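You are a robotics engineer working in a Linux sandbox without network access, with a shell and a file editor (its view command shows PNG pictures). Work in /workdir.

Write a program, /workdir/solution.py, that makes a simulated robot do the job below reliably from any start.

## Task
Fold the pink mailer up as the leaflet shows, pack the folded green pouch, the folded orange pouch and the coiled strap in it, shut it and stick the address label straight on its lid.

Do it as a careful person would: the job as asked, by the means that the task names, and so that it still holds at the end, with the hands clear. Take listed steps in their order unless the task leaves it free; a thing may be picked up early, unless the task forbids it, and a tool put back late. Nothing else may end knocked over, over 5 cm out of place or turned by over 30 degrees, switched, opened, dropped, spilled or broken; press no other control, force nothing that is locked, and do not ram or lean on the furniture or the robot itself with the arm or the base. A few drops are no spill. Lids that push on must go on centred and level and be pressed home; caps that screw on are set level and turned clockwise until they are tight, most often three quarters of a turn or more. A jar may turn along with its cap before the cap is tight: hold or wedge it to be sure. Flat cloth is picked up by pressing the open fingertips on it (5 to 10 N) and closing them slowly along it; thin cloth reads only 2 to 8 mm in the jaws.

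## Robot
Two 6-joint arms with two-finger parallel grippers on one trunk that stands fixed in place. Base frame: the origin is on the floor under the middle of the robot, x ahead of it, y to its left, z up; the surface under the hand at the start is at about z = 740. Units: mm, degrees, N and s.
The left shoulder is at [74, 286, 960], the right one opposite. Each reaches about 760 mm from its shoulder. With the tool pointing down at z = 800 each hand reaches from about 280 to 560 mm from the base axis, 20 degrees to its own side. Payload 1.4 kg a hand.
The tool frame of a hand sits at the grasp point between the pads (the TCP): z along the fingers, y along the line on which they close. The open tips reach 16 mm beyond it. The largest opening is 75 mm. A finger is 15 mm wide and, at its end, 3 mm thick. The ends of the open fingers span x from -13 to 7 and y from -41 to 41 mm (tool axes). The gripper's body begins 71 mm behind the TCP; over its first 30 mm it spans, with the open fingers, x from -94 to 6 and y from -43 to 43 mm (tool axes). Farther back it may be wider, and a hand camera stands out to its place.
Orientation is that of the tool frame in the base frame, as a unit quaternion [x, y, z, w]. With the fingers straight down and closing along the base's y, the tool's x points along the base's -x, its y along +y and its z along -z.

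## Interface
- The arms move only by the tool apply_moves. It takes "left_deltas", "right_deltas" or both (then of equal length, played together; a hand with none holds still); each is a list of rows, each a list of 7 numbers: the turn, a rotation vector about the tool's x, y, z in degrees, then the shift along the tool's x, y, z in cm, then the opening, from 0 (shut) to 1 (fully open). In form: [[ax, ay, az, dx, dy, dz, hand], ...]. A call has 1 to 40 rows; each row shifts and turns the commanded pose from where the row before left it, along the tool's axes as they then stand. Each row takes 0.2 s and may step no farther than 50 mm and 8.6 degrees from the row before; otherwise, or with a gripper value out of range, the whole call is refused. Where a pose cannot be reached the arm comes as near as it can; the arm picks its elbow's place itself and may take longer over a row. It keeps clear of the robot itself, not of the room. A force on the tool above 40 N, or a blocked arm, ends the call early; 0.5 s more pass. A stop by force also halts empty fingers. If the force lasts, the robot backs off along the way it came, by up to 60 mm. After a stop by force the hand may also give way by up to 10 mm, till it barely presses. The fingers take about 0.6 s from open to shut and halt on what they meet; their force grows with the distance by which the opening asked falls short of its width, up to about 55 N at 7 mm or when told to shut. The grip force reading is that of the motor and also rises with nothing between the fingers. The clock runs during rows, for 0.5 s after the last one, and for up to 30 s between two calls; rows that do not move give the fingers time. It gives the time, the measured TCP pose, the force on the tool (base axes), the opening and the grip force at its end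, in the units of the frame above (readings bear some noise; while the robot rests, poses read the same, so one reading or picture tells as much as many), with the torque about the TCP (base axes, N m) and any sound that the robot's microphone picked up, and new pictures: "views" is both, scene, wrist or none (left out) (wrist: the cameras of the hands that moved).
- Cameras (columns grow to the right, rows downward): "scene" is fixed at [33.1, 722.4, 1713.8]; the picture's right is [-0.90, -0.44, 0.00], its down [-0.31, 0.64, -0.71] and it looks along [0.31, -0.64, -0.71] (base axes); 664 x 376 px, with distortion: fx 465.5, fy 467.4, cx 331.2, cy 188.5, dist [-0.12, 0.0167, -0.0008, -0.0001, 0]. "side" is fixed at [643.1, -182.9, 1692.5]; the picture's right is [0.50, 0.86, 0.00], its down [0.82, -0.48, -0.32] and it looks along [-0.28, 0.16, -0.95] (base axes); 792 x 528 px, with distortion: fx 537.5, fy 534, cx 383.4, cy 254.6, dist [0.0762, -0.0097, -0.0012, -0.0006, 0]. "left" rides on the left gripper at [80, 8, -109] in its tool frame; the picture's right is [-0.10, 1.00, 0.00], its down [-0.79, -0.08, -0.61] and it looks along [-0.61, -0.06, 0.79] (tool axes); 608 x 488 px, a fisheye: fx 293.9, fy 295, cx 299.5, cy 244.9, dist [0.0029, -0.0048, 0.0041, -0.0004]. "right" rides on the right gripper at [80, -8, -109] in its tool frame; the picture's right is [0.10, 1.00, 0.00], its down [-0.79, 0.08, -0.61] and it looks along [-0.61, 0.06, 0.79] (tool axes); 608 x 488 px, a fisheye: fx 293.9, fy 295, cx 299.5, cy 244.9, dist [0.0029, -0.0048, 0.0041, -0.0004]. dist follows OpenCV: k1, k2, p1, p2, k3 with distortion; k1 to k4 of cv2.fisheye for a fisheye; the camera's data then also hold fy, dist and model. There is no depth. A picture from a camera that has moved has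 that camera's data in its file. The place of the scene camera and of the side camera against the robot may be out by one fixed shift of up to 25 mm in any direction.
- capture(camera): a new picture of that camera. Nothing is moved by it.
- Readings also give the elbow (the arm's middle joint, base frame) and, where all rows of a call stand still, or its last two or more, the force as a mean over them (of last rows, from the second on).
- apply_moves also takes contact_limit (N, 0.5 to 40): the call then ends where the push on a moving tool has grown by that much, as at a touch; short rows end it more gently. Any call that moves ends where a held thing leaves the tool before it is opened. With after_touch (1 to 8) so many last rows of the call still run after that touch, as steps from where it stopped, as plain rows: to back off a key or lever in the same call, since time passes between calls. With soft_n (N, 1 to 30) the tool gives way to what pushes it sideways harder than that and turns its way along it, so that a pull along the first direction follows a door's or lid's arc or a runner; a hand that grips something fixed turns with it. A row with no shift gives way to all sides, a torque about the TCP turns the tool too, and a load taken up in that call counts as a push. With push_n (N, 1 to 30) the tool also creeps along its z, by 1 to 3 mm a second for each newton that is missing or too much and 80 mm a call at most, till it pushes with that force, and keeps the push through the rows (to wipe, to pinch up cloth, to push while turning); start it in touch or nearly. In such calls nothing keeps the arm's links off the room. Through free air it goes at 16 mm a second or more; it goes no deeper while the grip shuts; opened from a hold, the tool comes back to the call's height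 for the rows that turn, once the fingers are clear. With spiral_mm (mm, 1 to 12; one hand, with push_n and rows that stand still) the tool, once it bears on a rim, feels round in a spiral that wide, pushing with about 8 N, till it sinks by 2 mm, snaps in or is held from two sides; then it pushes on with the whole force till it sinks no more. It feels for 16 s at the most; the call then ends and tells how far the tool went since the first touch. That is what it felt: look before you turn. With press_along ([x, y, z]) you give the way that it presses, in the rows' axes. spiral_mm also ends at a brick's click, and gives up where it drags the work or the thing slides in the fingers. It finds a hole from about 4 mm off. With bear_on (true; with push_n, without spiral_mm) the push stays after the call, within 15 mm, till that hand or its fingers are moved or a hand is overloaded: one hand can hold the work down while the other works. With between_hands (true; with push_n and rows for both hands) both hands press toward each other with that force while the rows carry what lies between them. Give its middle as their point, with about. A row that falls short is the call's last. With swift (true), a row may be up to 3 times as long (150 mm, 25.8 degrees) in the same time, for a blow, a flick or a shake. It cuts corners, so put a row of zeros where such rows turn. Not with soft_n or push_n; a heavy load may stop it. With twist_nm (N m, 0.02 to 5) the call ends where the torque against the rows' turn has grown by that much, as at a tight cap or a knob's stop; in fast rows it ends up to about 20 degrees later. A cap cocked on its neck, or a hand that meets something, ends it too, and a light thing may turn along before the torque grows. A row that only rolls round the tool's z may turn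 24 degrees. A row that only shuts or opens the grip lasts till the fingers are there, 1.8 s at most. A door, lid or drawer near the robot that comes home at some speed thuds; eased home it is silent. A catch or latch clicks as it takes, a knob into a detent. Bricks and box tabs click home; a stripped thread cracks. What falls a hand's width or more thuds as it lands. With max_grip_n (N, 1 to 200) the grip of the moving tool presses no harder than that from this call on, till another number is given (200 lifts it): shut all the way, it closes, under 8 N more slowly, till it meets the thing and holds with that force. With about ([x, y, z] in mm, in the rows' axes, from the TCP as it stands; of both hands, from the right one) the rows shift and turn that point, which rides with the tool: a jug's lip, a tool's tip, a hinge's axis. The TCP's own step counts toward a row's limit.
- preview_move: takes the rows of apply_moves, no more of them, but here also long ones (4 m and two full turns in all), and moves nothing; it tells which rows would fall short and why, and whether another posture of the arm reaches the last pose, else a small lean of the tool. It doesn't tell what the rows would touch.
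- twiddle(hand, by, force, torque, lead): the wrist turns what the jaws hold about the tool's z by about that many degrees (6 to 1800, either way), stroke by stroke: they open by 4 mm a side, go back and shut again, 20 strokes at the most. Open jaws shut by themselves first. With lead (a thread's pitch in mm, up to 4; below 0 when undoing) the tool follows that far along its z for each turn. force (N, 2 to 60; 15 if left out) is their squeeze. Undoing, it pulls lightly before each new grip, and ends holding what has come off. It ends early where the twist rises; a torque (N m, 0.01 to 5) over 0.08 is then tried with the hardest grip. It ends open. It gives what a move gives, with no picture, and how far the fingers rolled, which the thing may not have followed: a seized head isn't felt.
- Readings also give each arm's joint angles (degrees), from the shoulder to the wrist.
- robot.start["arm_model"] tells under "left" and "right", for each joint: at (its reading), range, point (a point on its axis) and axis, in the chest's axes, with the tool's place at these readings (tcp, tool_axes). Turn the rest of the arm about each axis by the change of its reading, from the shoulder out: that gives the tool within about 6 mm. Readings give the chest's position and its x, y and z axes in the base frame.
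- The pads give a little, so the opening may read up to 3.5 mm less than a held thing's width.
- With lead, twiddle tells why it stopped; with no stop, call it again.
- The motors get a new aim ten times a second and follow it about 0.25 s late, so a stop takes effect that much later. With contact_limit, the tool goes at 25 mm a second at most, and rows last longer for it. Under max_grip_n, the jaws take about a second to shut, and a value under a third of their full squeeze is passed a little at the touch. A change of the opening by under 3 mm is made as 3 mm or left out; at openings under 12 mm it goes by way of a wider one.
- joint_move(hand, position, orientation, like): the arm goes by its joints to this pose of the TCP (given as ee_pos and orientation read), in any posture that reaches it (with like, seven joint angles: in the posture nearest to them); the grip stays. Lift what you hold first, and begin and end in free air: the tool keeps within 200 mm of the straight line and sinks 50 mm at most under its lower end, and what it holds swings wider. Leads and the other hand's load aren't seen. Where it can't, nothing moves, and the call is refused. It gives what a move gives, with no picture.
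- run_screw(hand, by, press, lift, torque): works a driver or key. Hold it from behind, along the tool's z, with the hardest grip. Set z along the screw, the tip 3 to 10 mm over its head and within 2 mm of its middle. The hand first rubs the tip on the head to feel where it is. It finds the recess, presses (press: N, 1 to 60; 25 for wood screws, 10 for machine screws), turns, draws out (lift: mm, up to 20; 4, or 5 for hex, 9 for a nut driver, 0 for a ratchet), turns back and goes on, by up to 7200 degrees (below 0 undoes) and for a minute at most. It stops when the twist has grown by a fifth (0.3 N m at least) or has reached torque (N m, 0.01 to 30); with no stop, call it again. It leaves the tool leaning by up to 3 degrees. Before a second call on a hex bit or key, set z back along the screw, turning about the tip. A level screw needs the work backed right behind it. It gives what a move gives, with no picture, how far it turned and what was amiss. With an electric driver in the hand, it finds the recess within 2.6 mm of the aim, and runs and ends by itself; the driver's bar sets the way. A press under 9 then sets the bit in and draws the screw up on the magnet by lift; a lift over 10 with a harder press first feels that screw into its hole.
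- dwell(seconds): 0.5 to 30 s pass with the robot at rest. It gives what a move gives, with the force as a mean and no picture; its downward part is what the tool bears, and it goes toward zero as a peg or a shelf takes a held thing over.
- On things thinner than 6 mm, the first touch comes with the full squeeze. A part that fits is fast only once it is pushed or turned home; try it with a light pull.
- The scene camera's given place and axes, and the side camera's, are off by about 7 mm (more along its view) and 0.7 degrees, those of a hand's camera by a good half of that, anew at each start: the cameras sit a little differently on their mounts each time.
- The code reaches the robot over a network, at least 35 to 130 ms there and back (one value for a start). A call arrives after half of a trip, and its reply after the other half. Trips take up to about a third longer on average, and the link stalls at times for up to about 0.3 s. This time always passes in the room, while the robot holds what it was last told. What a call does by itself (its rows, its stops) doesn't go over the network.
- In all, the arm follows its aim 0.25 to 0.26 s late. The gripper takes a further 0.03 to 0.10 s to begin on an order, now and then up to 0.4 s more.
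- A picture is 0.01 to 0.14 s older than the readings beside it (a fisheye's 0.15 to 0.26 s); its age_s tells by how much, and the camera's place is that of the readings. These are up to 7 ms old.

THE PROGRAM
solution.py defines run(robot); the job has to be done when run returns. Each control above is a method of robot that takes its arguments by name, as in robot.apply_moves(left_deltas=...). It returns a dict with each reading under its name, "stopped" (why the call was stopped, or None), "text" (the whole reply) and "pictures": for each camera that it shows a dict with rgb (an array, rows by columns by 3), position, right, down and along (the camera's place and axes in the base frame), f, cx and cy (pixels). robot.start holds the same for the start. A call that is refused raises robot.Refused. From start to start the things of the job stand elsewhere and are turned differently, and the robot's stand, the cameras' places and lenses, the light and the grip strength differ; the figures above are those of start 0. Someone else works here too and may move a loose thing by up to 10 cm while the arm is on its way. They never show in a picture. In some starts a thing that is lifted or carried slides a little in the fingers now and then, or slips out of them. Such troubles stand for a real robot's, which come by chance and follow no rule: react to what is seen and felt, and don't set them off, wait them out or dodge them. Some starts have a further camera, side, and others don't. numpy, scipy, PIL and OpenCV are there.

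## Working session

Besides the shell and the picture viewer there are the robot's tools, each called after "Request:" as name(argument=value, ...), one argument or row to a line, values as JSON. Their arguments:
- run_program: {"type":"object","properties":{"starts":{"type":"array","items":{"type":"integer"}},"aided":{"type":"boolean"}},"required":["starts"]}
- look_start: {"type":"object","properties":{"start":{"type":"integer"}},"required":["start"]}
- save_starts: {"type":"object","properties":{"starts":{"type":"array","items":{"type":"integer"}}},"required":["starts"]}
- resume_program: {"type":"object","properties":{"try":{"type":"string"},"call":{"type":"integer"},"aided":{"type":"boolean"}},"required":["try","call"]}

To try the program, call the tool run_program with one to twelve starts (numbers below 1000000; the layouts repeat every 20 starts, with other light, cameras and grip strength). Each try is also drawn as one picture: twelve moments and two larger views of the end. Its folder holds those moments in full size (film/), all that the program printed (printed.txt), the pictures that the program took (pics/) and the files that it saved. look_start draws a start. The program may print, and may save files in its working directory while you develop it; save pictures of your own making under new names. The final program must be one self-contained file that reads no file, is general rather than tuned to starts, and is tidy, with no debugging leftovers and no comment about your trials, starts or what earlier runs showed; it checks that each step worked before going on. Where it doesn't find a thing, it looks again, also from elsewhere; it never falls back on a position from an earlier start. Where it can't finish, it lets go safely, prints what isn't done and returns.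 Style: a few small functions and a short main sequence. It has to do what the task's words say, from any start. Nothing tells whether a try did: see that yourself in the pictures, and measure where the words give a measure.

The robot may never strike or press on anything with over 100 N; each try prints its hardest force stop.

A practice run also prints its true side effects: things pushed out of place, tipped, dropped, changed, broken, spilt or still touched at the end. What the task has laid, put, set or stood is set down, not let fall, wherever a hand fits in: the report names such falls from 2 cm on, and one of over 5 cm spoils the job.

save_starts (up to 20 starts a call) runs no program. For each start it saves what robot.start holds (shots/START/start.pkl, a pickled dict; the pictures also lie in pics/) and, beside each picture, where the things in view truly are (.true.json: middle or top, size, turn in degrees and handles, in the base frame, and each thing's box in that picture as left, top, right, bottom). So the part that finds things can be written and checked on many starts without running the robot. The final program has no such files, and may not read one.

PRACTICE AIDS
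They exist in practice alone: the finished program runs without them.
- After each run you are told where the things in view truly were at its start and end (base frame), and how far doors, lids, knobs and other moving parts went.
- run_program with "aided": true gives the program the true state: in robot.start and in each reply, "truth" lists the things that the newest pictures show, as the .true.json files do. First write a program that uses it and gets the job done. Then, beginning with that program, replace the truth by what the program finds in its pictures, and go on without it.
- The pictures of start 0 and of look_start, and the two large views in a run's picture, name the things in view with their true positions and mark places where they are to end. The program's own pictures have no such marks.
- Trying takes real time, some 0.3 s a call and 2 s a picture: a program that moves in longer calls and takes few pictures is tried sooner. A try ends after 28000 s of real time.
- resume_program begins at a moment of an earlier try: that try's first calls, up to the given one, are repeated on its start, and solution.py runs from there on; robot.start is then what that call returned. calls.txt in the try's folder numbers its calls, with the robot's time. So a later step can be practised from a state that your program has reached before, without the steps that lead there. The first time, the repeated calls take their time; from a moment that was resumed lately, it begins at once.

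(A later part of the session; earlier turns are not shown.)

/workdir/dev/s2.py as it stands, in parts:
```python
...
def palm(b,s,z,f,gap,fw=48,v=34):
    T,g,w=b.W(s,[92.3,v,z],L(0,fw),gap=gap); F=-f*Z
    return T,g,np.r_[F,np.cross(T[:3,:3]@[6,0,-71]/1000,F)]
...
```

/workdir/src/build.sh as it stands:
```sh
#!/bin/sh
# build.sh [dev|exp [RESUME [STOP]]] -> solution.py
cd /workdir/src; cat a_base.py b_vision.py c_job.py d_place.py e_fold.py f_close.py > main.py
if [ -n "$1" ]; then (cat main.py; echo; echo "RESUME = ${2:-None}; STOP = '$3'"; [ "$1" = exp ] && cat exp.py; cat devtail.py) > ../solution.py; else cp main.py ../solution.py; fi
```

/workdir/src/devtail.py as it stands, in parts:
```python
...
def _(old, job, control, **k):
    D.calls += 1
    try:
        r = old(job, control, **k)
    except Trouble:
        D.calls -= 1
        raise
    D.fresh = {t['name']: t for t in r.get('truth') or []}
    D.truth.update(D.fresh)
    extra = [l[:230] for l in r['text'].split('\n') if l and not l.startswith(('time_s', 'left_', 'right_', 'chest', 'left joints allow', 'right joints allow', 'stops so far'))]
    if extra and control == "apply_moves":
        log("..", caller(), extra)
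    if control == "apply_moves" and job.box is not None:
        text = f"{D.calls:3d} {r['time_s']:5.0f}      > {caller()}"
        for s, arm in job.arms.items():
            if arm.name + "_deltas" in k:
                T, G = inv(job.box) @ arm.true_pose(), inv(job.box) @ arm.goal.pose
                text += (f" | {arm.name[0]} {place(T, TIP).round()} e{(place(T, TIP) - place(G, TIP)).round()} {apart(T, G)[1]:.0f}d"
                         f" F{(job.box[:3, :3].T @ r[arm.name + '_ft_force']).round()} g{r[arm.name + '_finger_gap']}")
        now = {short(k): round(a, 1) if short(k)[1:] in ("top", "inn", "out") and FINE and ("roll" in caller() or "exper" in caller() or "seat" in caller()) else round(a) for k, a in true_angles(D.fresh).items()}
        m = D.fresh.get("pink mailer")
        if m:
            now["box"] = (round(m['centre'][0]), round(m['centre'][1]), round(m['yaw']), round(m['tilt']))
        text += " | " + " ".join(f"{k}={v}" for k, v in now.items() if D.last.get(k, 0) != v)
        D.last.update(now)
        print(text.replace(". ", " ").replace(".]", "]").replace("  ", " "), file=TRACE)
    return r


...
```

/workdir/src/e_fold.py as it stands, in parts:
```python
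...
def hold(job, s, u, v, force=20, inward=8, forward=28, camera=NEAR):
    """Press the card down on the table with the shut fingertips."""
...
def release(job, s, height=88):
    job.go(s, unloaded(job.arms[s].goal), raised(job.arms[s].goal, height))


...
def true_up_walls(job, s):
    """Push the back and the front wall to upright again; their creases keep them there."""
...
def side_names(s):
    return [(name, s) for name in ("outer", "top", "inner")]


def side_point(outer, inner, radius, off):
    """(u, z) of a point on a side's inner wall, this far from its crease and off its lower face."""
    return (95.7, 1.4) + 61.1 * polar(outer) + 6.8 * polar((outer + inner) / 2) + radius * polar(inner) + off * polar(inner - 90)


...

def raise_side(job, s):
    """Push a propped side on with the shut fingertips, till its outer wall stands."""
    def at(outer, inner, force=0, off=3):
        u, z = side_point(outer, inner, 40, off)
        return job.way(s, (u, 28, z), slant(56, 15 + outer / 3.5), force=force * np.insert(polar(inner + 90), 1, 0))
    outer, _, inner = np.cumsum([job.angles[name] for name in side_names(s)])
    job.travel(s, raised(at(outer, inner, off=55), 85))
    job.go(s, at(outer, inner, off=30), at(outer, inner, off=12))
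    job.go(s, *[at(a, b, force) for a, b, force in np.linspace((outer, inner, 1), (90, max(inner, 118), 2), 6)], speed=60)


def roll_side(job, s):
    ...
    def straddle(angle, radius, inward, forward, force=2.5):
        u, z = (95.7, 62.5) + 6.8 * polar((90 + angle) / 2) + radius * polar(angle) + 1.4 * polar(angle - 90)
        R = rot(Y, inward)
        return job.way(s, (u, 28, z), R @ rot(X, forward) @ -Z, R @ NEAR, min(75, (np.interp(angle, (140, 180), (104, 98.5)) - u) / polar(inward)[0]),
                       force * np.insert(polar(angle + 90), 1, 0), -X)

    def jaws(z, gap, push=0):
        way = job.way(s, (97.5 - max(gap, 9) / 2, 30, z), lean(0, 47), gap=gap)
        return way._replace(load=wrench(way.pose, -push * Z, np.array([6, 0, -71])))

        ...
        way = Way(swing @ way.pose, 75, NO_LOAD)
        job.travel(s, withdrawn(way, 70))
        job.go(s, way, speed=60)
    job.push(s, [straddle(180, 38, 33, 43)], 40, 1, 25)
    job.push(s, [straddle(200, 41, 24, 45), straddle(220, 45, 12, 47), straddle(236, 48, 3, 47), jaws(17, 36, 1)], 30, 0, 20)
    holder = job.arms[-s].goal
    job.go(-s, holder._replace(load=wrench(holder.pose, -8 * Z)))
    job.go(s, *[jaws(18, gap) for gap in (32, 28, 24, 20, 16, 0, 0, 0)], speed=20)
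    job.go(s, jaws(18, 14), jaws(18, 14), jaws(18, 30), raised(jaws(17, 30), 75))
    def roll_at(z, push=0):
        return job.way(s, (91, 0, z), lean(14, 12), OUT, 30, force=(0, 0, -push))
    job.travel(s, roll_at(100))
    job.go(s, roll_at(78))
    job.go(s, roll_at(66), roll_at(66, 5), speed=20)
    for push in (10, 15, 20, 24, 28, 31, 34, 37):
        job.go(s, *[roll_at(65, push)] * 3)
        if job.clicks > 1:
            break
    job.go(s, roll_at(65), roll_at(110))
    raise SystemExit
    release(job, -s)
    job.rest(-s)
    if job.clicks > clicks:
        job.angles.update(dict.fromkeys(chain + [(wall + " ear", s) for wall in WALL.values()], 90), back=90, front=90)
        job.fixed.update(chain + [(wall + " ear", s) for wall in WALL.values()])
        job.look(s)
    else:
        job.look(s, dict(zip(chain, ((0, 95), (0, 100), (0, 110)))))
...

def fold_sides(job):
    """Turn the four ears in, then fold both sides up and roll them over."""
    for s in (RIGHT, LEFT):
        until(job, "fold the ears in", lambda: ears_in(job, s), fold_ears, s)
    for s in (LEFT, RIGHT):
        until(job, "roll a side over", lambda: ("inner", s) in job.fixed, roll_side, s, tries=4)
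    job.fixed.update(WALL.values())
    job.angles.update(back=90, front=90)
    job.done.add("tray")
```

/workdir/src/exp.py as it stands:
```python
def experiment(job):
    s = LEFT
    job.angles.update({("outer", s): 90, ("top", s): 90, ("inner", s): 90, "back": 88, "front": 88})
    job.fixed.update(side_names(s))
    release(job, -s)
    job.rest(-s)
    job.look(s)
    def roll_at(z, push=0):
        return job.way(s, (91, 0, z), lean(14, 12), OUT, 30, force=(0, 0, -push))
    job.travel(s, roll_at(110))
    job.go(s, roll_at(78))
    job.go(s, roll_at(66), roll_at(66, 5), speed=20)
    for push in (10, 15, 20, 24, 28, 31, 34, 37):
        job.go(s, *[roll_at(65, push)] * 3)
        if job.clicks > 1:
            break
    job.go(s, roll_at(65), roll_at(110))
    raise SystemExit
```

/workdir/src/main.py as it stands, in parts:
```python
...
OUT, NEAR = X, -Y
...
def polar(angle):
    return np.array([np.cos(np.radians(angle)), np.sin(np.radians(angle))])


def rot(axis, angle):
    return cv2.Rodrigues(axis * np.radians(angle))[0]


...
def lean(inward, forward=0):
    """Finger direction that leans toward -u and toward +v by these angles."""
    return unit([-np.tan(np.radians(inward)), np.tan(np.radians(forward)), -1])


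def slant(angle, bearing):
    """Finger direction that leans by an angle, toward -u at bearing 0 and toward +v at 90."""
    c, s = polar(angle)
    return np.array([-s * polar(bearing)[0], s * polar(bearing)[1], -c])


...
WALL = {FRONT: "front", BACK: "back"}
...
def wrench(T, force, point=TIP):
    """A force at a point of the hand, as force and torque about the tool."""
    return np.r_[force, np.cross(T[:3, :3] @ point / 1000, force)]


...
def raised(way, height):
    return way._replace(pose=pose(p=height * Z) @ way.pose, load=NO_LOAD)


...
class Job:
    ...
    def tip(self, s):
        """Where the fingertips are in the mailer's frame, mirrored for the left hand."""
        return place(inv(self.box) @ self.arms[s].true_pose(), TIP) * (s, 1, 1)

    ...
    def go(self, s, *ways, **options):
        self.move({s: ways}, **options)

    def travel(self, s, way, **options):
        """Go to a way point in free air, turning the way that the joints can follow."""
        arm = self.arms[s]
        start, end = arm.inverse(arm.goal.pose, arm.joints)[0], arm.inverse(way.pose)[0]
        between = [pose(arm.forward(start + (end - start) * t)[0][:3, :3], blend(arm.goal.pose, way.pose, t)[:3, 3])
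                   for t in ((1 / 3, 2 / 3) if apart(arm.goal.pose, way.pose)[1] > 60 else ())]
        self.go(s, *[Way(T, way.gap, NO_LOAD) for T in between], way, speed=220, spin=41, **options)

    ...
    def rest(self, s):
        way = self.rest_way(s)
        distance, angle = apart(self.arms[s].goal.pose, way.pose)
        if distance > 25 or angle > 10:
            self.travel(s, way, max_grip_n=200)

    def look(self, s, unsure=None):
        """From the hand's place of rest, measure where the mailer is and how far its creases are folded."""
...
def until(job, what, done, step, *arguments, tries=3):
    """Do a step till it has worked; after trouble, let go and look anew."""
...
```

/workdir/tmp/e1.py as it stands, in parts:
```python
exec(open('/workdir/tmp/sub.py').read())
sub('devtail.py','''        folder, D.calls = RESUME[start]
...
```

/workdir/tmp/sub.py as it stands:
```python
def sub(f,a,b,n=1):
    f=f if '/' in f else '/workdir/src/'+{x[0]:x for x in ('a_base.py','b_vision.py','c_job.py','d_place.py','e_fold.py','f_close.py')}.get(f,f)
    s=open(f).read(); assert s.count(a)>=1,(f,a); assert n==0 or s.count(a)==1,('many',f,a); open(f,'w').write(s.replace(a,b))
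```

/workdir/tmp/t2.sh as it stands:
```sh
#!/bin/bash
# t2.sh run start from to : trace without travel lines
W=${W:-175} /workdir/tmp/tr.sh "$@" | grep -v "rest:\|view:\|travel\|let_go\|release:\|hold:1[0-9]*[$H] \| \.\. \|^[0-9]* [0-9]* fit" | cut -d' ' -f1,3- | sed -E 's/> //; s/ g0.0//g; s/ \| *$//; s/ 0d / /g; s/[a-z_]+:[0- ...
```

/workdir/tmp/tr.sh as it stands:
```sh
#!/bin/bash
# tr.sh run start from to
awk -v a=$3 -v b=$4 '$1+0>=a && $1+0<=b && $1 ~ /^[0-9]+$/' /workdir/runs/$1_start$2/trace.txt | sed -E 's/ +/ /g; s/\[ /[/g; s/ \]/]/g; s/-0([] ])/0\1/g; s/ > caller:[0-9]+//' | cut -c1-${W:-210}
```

```bash
cd /workdir
python3 - <<'E'
exec(open('/workdir/tmp/sub.py').read())
s=open('/workdir/src/e_fold.py').read()
a=s.index('    job.go(s, jaws(18, 14), jaws(18, 14), jaws(18, 30), raised(jaws(17, 30), 75))')
b=s.index('    raise SystemExit')
s=s[:a]+'''    job.go(s, jaws(15, 0, 3), jaws(12, 0, 14), speed=15)
    for push in (14, 18, 22, 26):
        job.go(s, *[jaws(12, 0, push)] * 4, max_grip_n=9)
        if job.clicks > clicks + 1:
            break
    job.go(s, jaws(12, 14, 10), jaws(12, 14, 10), jaws(17, 30), raised(jaws(17, 30), 75), max_grip_n=9)
'''+s[b:]
open('/workdir/src/e_fold.py','w').write(s)
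E
sh src/build.sh dev
```

```text
(no output)
```

Request:
resume_program(
  try="073_start3",
  call=319,
  aided=true,
)

```text
start 3: the program ran to its end; ended at 592 s after 36 calls; force stops 0; side effects: post box is still touched; post box flap is still touched; picture: runs/078_start3/film.png
truly, at the start (base frame, mm): pink mailer middle [331.0, 190.0, 741.0], turned -98.0 degrees; folded green pouch middle [597.0, -19.0, 749.0], turned 33.0 degrees; pink mailer inside top [335.0, 189.0, 743.0], turned -98.0 degrees; folded orange pouch middle [414.0, -257.0, 749.0], turned 73.0 degrees; coiled strap middle [288.0, -168.0, 749.0], turned -82.0 degrees; address label middle [636.0, 461.0, 815.0], turned -56.0 degrees; pink mailer right inner wall middle [303.0, -2.0, 741.0], turned to 0.0 degrees (shut 90.0, open 0.0); pink mailer right wall top middle [308.0, 31.0, 741.0], turned to 0.0 degrees (shut 90.0, open 0.0); pink mailer right outer wall middle [312.0, 64.0, 741.0], turned to -0.0 degrees (shut 90.0, open 0.0); pink mailer right back ear middle [399.0, 61.0, 741.0], turned to 0.0 degrees (shut 90.0, open 0.0); pink mailer front wall middle [245.0, 202.0, 741.0], turned to 0.0 degrees (shut 90.0, open 0.0); pink mailer right front ear middle [229.0, 86.0, 741.0], turned to -0.0 degrees (shut 90.0, open 0.0); pink mailer right lid wing middle [487.0, 58.0, 741.0], turned to 0.0 degrees (shut 90.0, open 0.0); pink mailer left front ear middle [264.0, 318.0, 741.0], turned to -0.0 degrees (shut 90.0, open 0.0); pink mailer back wall middle [417.0, 177.0, 741.0], turned to -0.0 degrees (shut 90.0, open 0.0); pink mailer left outer wall middle [350.0, 315.0, 741.0], turned to -0.0 degrees (shut 90.0, open 0.0)
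truly, at the end (base frame, mm): pink mailer middle [408.0, 11.0, 741.0], turned -86.0 degrees; folded green pouch middle [525.0, -320.0, 749.0], turned 27.0 degrees; pink mailer inside top [412.0, 11.0, 743.0], turned -86.0 degrees; folded orange pouch middle [400.0, -319.0, 749.0], turned 27.0 degrees; coiled strap middle [327.0, -402.0, 749.0], turned -103.0 degrees; address label middle [636.0, 461.0, 815.0], turned -56.0 degrees; pink mailer left wall top middle [401.0, 103.0, 803.0], turned to 87.0 degrees (shut 90.0, open 0.0); pink mailer left lid wing middle [456.0, 121.0, 858.0], turned to 1.0 degrees (shut 90.0, open 0.0); pink mailer front wall middle [350.0, 7.0, 772.0], turned to 87.9 degrees (shut 90.0, open 0.0); pink mailer right front ear middle [382.0, -85.0, 772.0], turned to 87.0 degrees (shut 90.0, open 0.0); pink mailer left inner wall middle [402.0, 99.0, 773.0], turned to 92.3 degrees (shut 90.0, open 0.0); pink mailer left back ear middle [434.0, 105.0, 772.0], turned to 89.5 degrees (shut 90.0, open 0.0); pink mailer left outer wall middle [401.0, 107.0, 772.0], turned to 89.5 degrees (shut 90.0, open 0.0); pink mailer left front ear middle [369.0, 101.0, 772.0], turned to 89.5 degrees (shut 90.0, open 0.0); pink mailer right back ear middle [448.0, -83.0, 772.0], turned to 81.8 degrees (shut 90.0, open 0.0); pink mailer back wall middle [466.0, 15.0, 772.0], turned to 86.8 degrees (shut 90.0, open 0.0)
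truly, parts that move: pink mailer right inner wall turns from 90 (shut) to 0 (open) degrees: 0 at the start, 0 to 8.6 on the way, 8.6 at the end; pink mailer right wall top turns from 90 (shut) to 0 (open) degrees: 0 at the start, 0 to 0.3 on the way, 0.3 at the end; pink mailer right outer wall turns from 90 (shut) to 0 (open) degrees: -0 at the start, -0 to -0 on the way, 0 at the end; pink mailer right back ear turns from 90 (shut) to 0 (open) degrees: 0 at the start, 0 to 81.9 on the way, 81.8 at the end; pink mailer front wall turns from 90 (shut) to 0 (open) degrees: 0 at the start, 0 to 90.3 on the way, 87.9 at the end; pink mailer right front ear turns from 90 (shut) to 0 (open) degrees: -0 at the start, -0 to 87.1 on the way, 87 at the end; pink mailer right lid wing turns from 90 (shut) to 0 (open) degrees: 0 at the start, 0 to 0 on the way, 0 at the end; pink mailer left front ear turns from 90 (shut) to 0 (open) degrees: -0 at the start, -0 to 90 on the way, 89.5 at the end
```

Request:
resume_program(
  try="073_start4",
  call=291,
  aided=true,
)

```text
start 4: the program ran to its end; ended at 578 s after 39 calls; force stops 0; side effects: post box is still touched; picture: runs/079_start4/film.png
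truly, at the start (base frame, mm): pink mailer middle [447.0, 64.0, 741.0], turned -76.0 degrees; folded green pouch middle [686.0, -60.0, 749.0], turned 18.0 degrees; pink mailer inside top [451.0, 65.0, 743.0], turned -76.0 degrees; folded orange pouch middle [635.0, -327.0, 749.0], turned 23.0 degrees; coiled strap middle [368.0, -267.0, 749.0], turned -122.0 degrees; address label middle [580.0, 397.0, 815.0], turned -115.0 degrees; pink mailer right front ear middle [393.0, -71.0, 741.0], turned to -0.0 degrees (shut 90.0, open 0.0); pink mailer front wall middle [363.0, 42.0, 741.0], turned to 0.0 degrees (shut 90.0, open 0.0); pink mailer left front ear middle [335.0, 156.0, 741.0], turned to -0.0 degrees (shut 90.0, open 0.0); pink mailer right outer wall middle [479.0, -59.0, 741.0], turned to -0.0 degrees (shut 90.0, open 0.0); pink mailer right wall top middle [487.0, -92.0, 741.0], turned to 0.0 degrees (shut 90.0, open 0.0); pink mailer right inner wall middle [495.0, -124.0, 741.0], turned to 0.0 degrees (shut 90.0, open 0.0); pink mailer left outer wall middle [416.0, 186.0, 741.0], turned to -0.0 degrees (shut 90.0, open 0.0); pink mailer left wall top middle [407.0, 219.0, 741.0], turned to 0.0 degrees (shut 90.0, open 0.0); pink mailer left inner wall middle [399.0, 251.0, 741.0], turned to 0.0 degrees (shut 90.0, open 0.0); pink mailer right back ear middle [559.0, -29.0, 741.0], turned to 0.0 degrees (shut 90.0, open 0.0)
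truly, at the end (base frame, mm): pink mailer middle [382.0, 22.0, 741.0], turned -80.0 degrees; folded green pouch middle [498.0, -316.0, 749.0], turned 30.0 degrees; pink mailer inside top [386.0, 23.0, 743.0], turned -80.0 degrees; folded orange pouch middle [635.0, -327.0, 749.0], turned 23.0 degrees; coiled strap middle [377.0, -318.0, 749.0], turned -77.0 degrees; address label middle [580.0, 397.0, 815.0], turned -115.0 degrees; pink mailer left inner wall middle [364.0, 125.0, 803.0], turned to 78.9 degrees (shut 90.0, open 0.0); pink mailer right front ear middle [366.0, -76.0, 772.0], turned to 87.6 degrees (shut 90.0, open 0.0); pink mailer left lid wing middle [427.0, 138.0, 858.0], turned to 1.0 degrees (shut 90.0, open 0.0); pink mailer front wall middle [325.0, 12.0, 772.0], turned to 87.5 degrees (shut 90.0, open 0.0); pink mailer left wall top middle [359.0, 154.0, 793.0], turned to 36.8 degrees (shut 90.0, open 0.0); pink mailer left back ear middle [399.0, 122.0, 772.0], turned to 83.5 degrees (shut 90.0, open 0.0); pink mailer right back ear middle [432.0, -66.0, 772.0], turned to 82.7 degrees (shut 90.0, open 0.0); pink mailer left outer wall middle [363.0, 135.0, 766.0], turned to 51.8 degrees (shut 90.0, open 0.0); pink mailer left front ear middle [334.0, 110.0, 772.0], turned to 84.8 degrees (shut 90.0, open 0.0); pink mailer right outer wall middle [404.0, -103.0, 742.0], turned to 0.0 degrees (shut 90.0, open 0.0)
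truly, parts that move: pink mailer right front ear turns from 90 (shut) to 0 (open) degrees: -0 at the start, -39.2 to 156.5 on the way, 87.6 at the end; pink mailer front wall turns from 90 (shut) to 0 (open) degrees: 0 at the start, 0 to 149.6 on the way, 87.5 at the end; pink mailer left front ear turns from 90 (shut) to 0 (open) degrees: -0 at the start, -39.2 to 151 on the way, 84.8 at the end; pink mailer right outer wall turns from 90 (shut) to 0 (open) degrees: -0 at the start, -0.1 to -0 on the way, 0 at the end; pink mailer right wall top turns from 90 (shut) to 0 (open) degrees: 0 at the start, 0 to 16 on the way, 2.3 at the end; pink mailer right inner wall turns from 90 (shut) to 0 (open) degrees: 0 at the start, 0 to 24.8 on the way, 8 at the end; pink mailer left outer wall turns from 90 (shut) to 0 (open) degrees: -0 at the start, -0.1 to 90.5 on the way, 51.8 at the end; pink mailer left wall top turns from 90 (shut) to 0 (open) degrees: 0 at the start, 0 to 63.8 on the way, 36.8 at the end
```

```bash
cd /workdir; W=220 tmp/t2.sh 078 3 351 400;  W=220 tmp/t2.sh 079 4 316 400
```

```text
351 roll_side:1610 | r [39 -19 3] e[1 -3 0] F[1 -1 11] | Linn=56.7 Lout=88.6
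352 roll_side:1611 | l [-86 35 22] e[7 5 4] 1d F[4 0 0] g8.7 | Lbe=90 Linn=108.1 Lout=89.8 Ltop=72.0 front=87 Lfe=90 box=(408, 10, -86, 0)
353 roll_side:1612 | l [-87 33 20] e[6 3 8] 1d F[2 -2 16] g8.5 | Linn=107.8 Ltop=72.4
354 .. roll_side:1614 ['heard: click, click']
354 roll_side:1614 | l [-87 33 19] e[6 3 7] 1d F[1 -3 15] g9.3 | Lout=89.7 Linn=100.1 Ltop=80.2 back=86
355 roll_side:1617 | l [-84 30 89] e[-2 0 -3] 1d F[2 1 -2] g30.4 | Ltop=87.0 front=88 Linn=92.3 Lout=89.5 back=87 box=(408, 11, -86, 0)
355 END cpu 1 (397,14,-87) err(-4,-11,-1) front=88 back=89 Rinn=16 Rbe=86[82] Lout=90 Ltop=45[87] Linn=45[92] Lfe=86[90] Lbe=86[90]
316 true_up_walls:1535 | l [-72 -96 131] e[-2 -1 -1] F[-1 1 -1] | front=89
318 raise_side:1577 | l [-182 28 74] e[-2 0 2] F[-1 1 -3]
319 raise_side:1578 | l [-78 24 106] e[0 -4 0] 1d F[-3 -1 -1] | Linn=24 Ltop=6 front=87 Lout=90 Lbe=90 back=86
320 roll_side:1600 | r [39 -20 0] e[1 -4 -2] 1d F[2 -2 24] | l [-78 28 68] e[0 0 6] 1d F[-2 -2 2] g61.4 | Ltop=15.1 Linn=52.3 Lout=90.4 Lfe=90 box=(382, 22, -80, 0)
321 roll_side:1607 | r [43 -21 -1] e[5 -5 -4] 1d F[-1 0 22] | l [-80 27 52] e[-5 -1 -2] 1d F[-1 1 2] g54.5 | Ltop=15.4 Linn=82.5
322 roll_side:1608 | r [41 -21 -1] e[3 -5 -3] 1d F[0 -1 22] | l [-79 29 21] e[1 -1 4] 1d F[-2 2 -1] g33.8 | Linn=139.7 Ltop=11.3
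323 roll_side:1610 | r [39 -17 3] e[1 -1 0] F[1 0 11] | Linn=137.7 Lout=89.9 Ltop=10.5
324 roll_side:1611 | l [-92 31 20] e[1 1 2] 1d F[3 1 0] g8.3 | Lout=90.5 Linn=123.3 Ltop=56.1 front=88
325 roll_side:1612 | l [-94 31 19] e[-1 1 7] 1d F[0 -3 18] g8.3 | Lout=90.4 Linn=121.5 Ltop=58.0
326 roll_side:1614 | l [-94 31 18] e[-1 1 6] 1d F[1 -2 16] g8.7 | Linn=119.9 Ltop=59.6
327 roll_side:1614 | l [-96 31 18] e[-3 1 6] 1d F[0 -3 22] g9.0 | Linn=118.6 Ltop=61.0
328 roll_side:1614 | l [-99 29 14] e[-6 -1 2] 2d F[-1 -1 25] g9.0 | Lout=90.3 Linn=117.6 Ltop=62.1
329 roll_side:1614 | l [-101 27 12] e[-8 -3 0] 2d F[-1 -2 29] g9.0 | Lout=90.2 Linn=115.9 Ltop=63.8
330 roll_side:1617 | l [-84 29 91] e[-1 -1 -1] F[-1 1 -3] g30.4 | Linn=78.9 Ltop=36.8 Lbe=84 Lout=51.8 Lfe=85
330 END cpu 1 (381,16,-82) err(6,-2,-2) front=88 back=89 Rinn=11 Rbe=86[83] Lout=90[52] Ltop=45[37] Linn=45[79]
```

```bash
cd /workdir
python3 - <<'E'
s=open('/workdir/src/e_fold.py').read()
a=s.index('def raise_side(job, s):')
b=s.index('def fold_sides(job):')
s=s[:a]+'''def straddle(job, s, point, inward, forward, gap, force, pad):
    """Open fingers astride a side, with one fingertip at (u, z) and pushing with (u, z) newtons."""
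    R = rot(Y, inward)
    return job.way(s, np.insert(point, 1, 28), R @ rot(X, forward) @ -Z, R @ NEAR, gap, np.insert(force, 1, 0), pad)


def rolling(job, s, angle, radius, inward, forward, force=2.5):
    """One finger turns the inner wall in while the other backs the outer wall."""
    point = (95.7, 62.5) + 6.8 * polar(min(angle - 20, 175)) + radius * polar(angle) + 1.4 * polar(angle - 90)
    gap = min(75, (np.interp(angle, (140, 180), (104, 98.5)) - point[0]) / polar(inward)[0])
    return straddle(job, s, point, inward, forward, gap, force * polar(angle + 90), -X)


def raise_side(job, s):
    """Push a propped side on till its outer wall stands, then bend its top over by a push close to the crease."""
    def at(outer, inner, force=0, off=3):
        u, z = side_point(outer, inner, 40, off)
        return job.way(s, (u, 28, z), slant(56, 15 + outer / 3.5), force=force * np.insert(polar(inner + 90), 1, 0))
    outer, _, inner = np.cumsum([job.angles[name] for name in side_names(s)])
    job.travel(s, raised(at(outer, inner, off=55), 85))
    job.go(s, at(outer, inner, off=30), at(outer, inner, off=12))
    job.go(s, *[at(a, b, force) for a, b, force in np.linspace((outer, inner, 1), (90, 112, 2), 6)], speed=60)
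    for steps in (((112, 24, 52, 34, 2), (112, 9, 50, 34, 3)), ((135, 9, 48, 35, 7),), ((160, 9, 45, 37, 8),), ((190, 9, 42, 39, 9),),
                  ((190, 20, 38, 41, 4), (190, 38, 33, 43))):
        job.push(s, [rolling(job, s, *step) for step in steps], 25, 1, 25)


def raise_again(job, s):
    """Stand up a side that has been rolled over and has sprung back, with the inner finger above it."""
    def at(outer, force=0, off=1.5):
        return straddle(job, s, (95.7, 1.4) + 46 * polar(outer) + off * polar(outer - 90), 55, 32, 62, force * polar(outer + 90), X)
    job.travel(s, raised(at(45, off=35), 90))
    job.go(s, at(45, off=35), at(42, off=8))
    job.push(s, [at(a, force) for a, force in ((50, 0), (65, 1), (80, 2), (90, 2.5))], 40, 1, 25)
    job.push(s, [rolling(job, s, 185, 38, 33, 43)], 40, 1, 25)


def seat_side(job, s):
    """Pinch the rolled side, which brings its tabs over their slots, and press them home with the palm."""
    def at(z, gap, push=0):
        way = job.way(s, (97.5 - max(gap, 9) / 2, 30, z), lean(0, 47), gap=gap)
        return way._replace(load=wrench(way.pose, -push * Z, np.array([6, 0, -71])))

    clicks, holder = job.clicks, job.arms[-s].goal
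    job.push(s, [rolling(job, s, *step) for step in ((205, 41, 24, 45), (220, 45, 12, 47), (236, 48, 3, 47))] + [at(18, 36, 1)], 30, 0, 20)
    job.done.add(("rolled", s))
    job.go(-s, holder._replace(load=wrench(holder.pose, -8 * Z)))
    if job.tip(s)[2] < 34:
        job.go(s, *[at(18, gap) for gap in (32, 28, 24, 20, 16, 0, 0, 0)], speed=20)
    if 5 < job.gap(s) < 11.5:
        job.go(s, at(16, 0, 3), at(13, 0, 14), speed=15)
        for push in (15, 20, 25, 28):
            job.go(s, *[at(13, 0, push)] * 4, max_grip_n=9)
            if job.clicks > clicks + 1:
                break
        job.go(s, *[at(13, 14, min(push - 5, 16))] * 2, at(18, 30), max_grip_n=9)
    job.go(s, raised(at(18, job.arms[s].gap), 75), max_grip_n=200)
    return job.clicks > clicks


def roll_side(job, s):
    """Fold a side up, roll it over the ears and click its tabs into their slots."""
    chain, again = side_names(s), ("rolled", s) in job.done
    until(job, "lift a side", lambda: again or job.angles["outer", s] > 28, prop_side, s, tries=4)
    hold(job, -s, 38, -16, inward=6, forward=20)
    if again:
        raise_again(job, s)
    else:
        true_up_walls(job, s)
        raise_side(job, s)
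    job.angles.update(zip(chain, (50, 48, 64)))
    if seat_side(job, s):
        locked = chain + [(wall + " ear", s) for wall in WALL.values()]
        job.angles.update(dict.fromkeys(locked, 90), back=88, front=88)
        job.fixed.update(locked)
    release(job, -s)
    job.rest(-s)
    job.look(s, {} if chain[0] in job.fixed else {chain[0]: (40, 90)})


'''+s[b:]
open('/workdir/src/e_fold.py','w').write(s)
E
sed -i 's/"seat" in caller())/"seat" in caller() or "raise_" in caller())/' src/devtail.py
sh src/build.sh dev; cat src/d_place.py | sed -n '/^Grip\|^def choose_grip\|^def grip/,$p'
```

```text
Grip = namedtuple("Grip", "lean offset tilt opening")


def item_way(job, frame, grip, z, gap):
    """The hand over an item whose u points toward the camera; z counts from where it grips."""
    R = rot(X, grip.tilt)
    height = 4 + 7 * abs(polar(grip.lean)[1]) + gap / 2 * abs(polar(grip.tilt)[1])
    return job.way(RIGHT, (grip.offset, 0, height + z), R @ lean(grip.lean), R @ OUT, gap, frame=frame)


def choose_grip(job, name, packable):
    """The easiest grip within reach, as a frame on the item and how the hand sits in it; None if there is none."""
    round_item = name == "strap"
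    options = block(range(0, 360, 20 if round_item else 180), (0,) if round_item else (0, 12, -12, 24, -24),
                    (14, 22, 6) if packable else (14, 22, 4, 32, 42, -6, -16), (0,) if round_item else (10, 22),
                    (0,) if packable else (0, 8, -8, 14, -14), (75, 62))
    others = [([(-a, a, -b, b)], job.things[other]) for other, ((a, b), *_) in ITEMS.items() if other != name]
    toward = job.arms[RIGHT].points[0] - job.things[name][:3, 3]

    def cost(option):
        heading, skew, leaning, offset, tilt, opening = option
        facing = unit(toward[:2]) @ polar(yaw_of(job.things[name]) + heading + 30)
        return abs(skew) / 12 + abs(leaning - 14) / 12 + offset / 15 + abs(tilt) / 5 + (75 - opening) / 10 - facing / 2

    for heading, skew, *grip in sorted(options, key=cost):
        frame, grip = job.things[name] @ flat(0, 0, heading + skew, 0), Grip(*grip)
        tips = place(frame, block(grip.offset + np.array([-18, 8]), np.array([-1, 1]) * (grip.opening / 2 + 3), [0]))
        if (all(outside(room, other, tips).min() > 3 for room, other in others)
                and all(job.arms[RIGHT].reaches(item_way(job, frame, grip, z, grip.opening), 6) for z in (0, 70))):
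            return frame, grip
    return None


def pick(job, name, packable):
    """Look at an item from close above, grip it, and return its frame and the grip."""
    for _ in range(4):
        choice = choose_grip(job, name, packable)
        if choice is None:
            raise Trouble(f"no grip on the {name} is within reach")
        frame, grip = choice
        job.travel(RIGHT, item_way(job, frame, grip, 75, grip.opening), max_grip_n=200)
        score, seen = find_exactly(name, [job.view(RIGHT)], job.things[name], 130)
        if score < 0.4:
            job.go(RIGHT, raised(job.arms[RIGHT].goal, 80))
            locate(job, name)
            continue
        before, job.things[name] = job.things[name], seen
        turn = 0 if name == "strap" else (yaw_of(inv(before) @ seen) + 90) % 180 - 90
        if apart(before, seen)[0] < 25 and abs(turn) < 12:
            frame = pose(rot(Z, turn) @ frame[:3, :3], seen[:3, 3])
            job.go(RIGHT, *[item_way(job, frame, grip, z, grip.opening) for z in (40, 20)])
            job.go(RIGHT, item_way(job, frame, grip, 0, grip.opening), speed=60)
            width = 2 * ITEMS[name].half_size[1]
            job.go(RIGHT, *[item_way(job, frame, grip, 0, width)._replace(gap=0)] * 6, max_grip_n=20)
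            if holds(job, name):
                return frame, grip
            job.go(RIGHT, *[item_way(job, frame, grip, z, grip.opening) for z in (0, 0, 0, 75)], max_grip_n=200)
    raise Trouble(f"could not grip the {name}")


def holds(job, name):
    return -14 < job.gap(RIGHT) - 2 * ITEMS[name].half_size[1] < 8


def carried(job, name, frame, grip, z):
    return item_way(job, frame, grip, z, 2 * ITEMS[name].half_size[1])._replace(gap=0)


def item_clearance(job, points):
    """How far points are from all that the mailer and the hands will sweep."""
    if "tray" in job.done:
        return outside([(-120, 190, -90, 120)], job.box, points)
    return np.min([outside(ITEM_ROOM, frame, points) for frame in (*slide_path(job)[::2], *job.stations)], 0)


def well_placed(job, name):
    a, b = ITEMS[name].half_size
    corners = place(job.things[name], block((-a, a), (-b, b), [0]))
    return item_clearance(job, corners).min() > 0 and choose_grip(job, name, True) is not None


def set_aside(job, name):
    """Carry an item low over the table to a free spot from which it can be packed."""
    frame, grip = pick(job, name, False)
    shoulder, spots = job.arms[RIGHT].points[0], job.table.spots
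    reach = np.linalg.norm((spots - shoulder)[:, :2], axis=1)
    room = np.min([np.linalg.norm(spots - job.things[other][:3, 3], axis=1) for other in ITEMS if other != name], 0)
    costs = 10 * np.maximum(58 - item_clearance(job, spots), 0) + np.linalg.norm(spots - frame[:3, 3], axis=1) / 4 + np.maximum(reach - 460, 0)
    usable = (room > 105) & (reach < 590) & (spots[:, 1] < job.box[1, 3])
    targets = (flat(*spot[:2], np.degrees(np.arctan2(*(shoulder - spot)[1::-1])) + turn)
               for spot in spots[usable][np.argsort(costs[usable])] for turn in (30, 60))
    target = next((T for T in targets if all(job.arms[RIGHT].reaches(item_way(job, T, g, z, 75), 10)
                                             for g in (grip, Grip(22, 10, 0, 75)) for z in (0, 70))), frame)
    job.go(RIGHT, carried(job, name, frame, grip, 26), speed=80)
    if holds(job, name):
        job.travel(RIGHT, carried(job, name, target, grip, 26))
        job.things[name] = target
    if holds(job, name):
        job.go(RIGHT, carried(job, name, target, grip, 1), speed=60)
    low = job.arms[RIGHT].goal._replace(gap=grip.opening)
    job.go(RIGHT, low, low, low, raised(low, 80), max_grip_n=200)
    score, seen = find_exactly(name, [job.view(RIGHT)], job.things[name], 130)
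    job.things[name] = seen
    if score < 0.4:
        job.go(RIGHT, raised(low, 160))
        locate(job, name)


def make_room(job):
    """Move the items out of the way and slide the blank to where both hands can work on it."""
    choose_stations(job)
    for name in sorted(ITEMS, key=lambda name: job.things[name][1, 3]):
        until(job, f"set the {name} aside", lambda: well_placed(job, name), set_aside, name)
    job.go(RIGHT, raised(job.arms[RIGHT].goal, max(0, 140 - job.tip(RIGHT)[2])))
    job.look(RIGHT)
    until(job, "slide the blank", lambda: at_station(job, job.stations[0]), slide_blank, tries=5)
    calibrate(job)
    job.views = []
    job.rest(RIGHT)


def pack_item(job, name):
    """Set an item down in the tray, with the jaws across it and the hand clear of the lid."""
    if choose_grip(job, name, True) is None:
        set_aside(job, name)
    frame, grip = pick(job, name, True)
    item, tilted = ITEMS[name], grip._replace(tilt=8)
    spot = job.box @ flat(item.u, 3, 0, item.floor)
    job.go(RIGHT, carried(job, name, frame, grip, 26), speed=80)
    if holds(job, name):
        job.travel(RIGHT, carried(job, name, job.box @ flat(185, -15, 0, 0), tilted, 85))
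    if holds(job, name):
        job.go(RIGHT, carried(job, name, job.box @ flat(item.u, -10, 0, 0), tilted, 85))
    if holds(job, name):
        job.go(RIGHT, carried(job, name, spot, tilted, 70 - item.floor), carried(job, name, spot, tilted, 22), speed=80)
        job.go(RIGHT, carried(job, name, spot, tilted, 1), speed=40)
        low = job.arms[RIGHT].goal._replace(gap=job.gap(RIGHT) + 10)
        job.go(RIGHT, low, low, low, low, raised(low, 30), speed=60)
        job.go(RIGHT, item_way(job, spot @ flat(10, -12, 0, 0), tilted, 95 - item.floor, 60), max_grip_n=200)
    else:
        job.go(RIGHT, raised(job.arms[RIGHT].goal, max(0, 100 - job.tip(RIGHT)[2]))._replace(gap=60), max_grip_n=200)
        job.travel(RIGHT, item_way(job, spot @ flat(10, -12, 0, 0), tilted, 95 - item.floor, 60))
    score, seen = find_exactly(name, [job.view(RIGHT)], spot, 90)
    inside = score > 0.25 and outside([(-70, 70, -36, 36)], job.box, seen[None, :3, 3])[0] < 0
    job.look(RIGHT)
    if inside:
        job.things[name] = seen
        job.done.add(name)
    else:
        locate(job, name)
```

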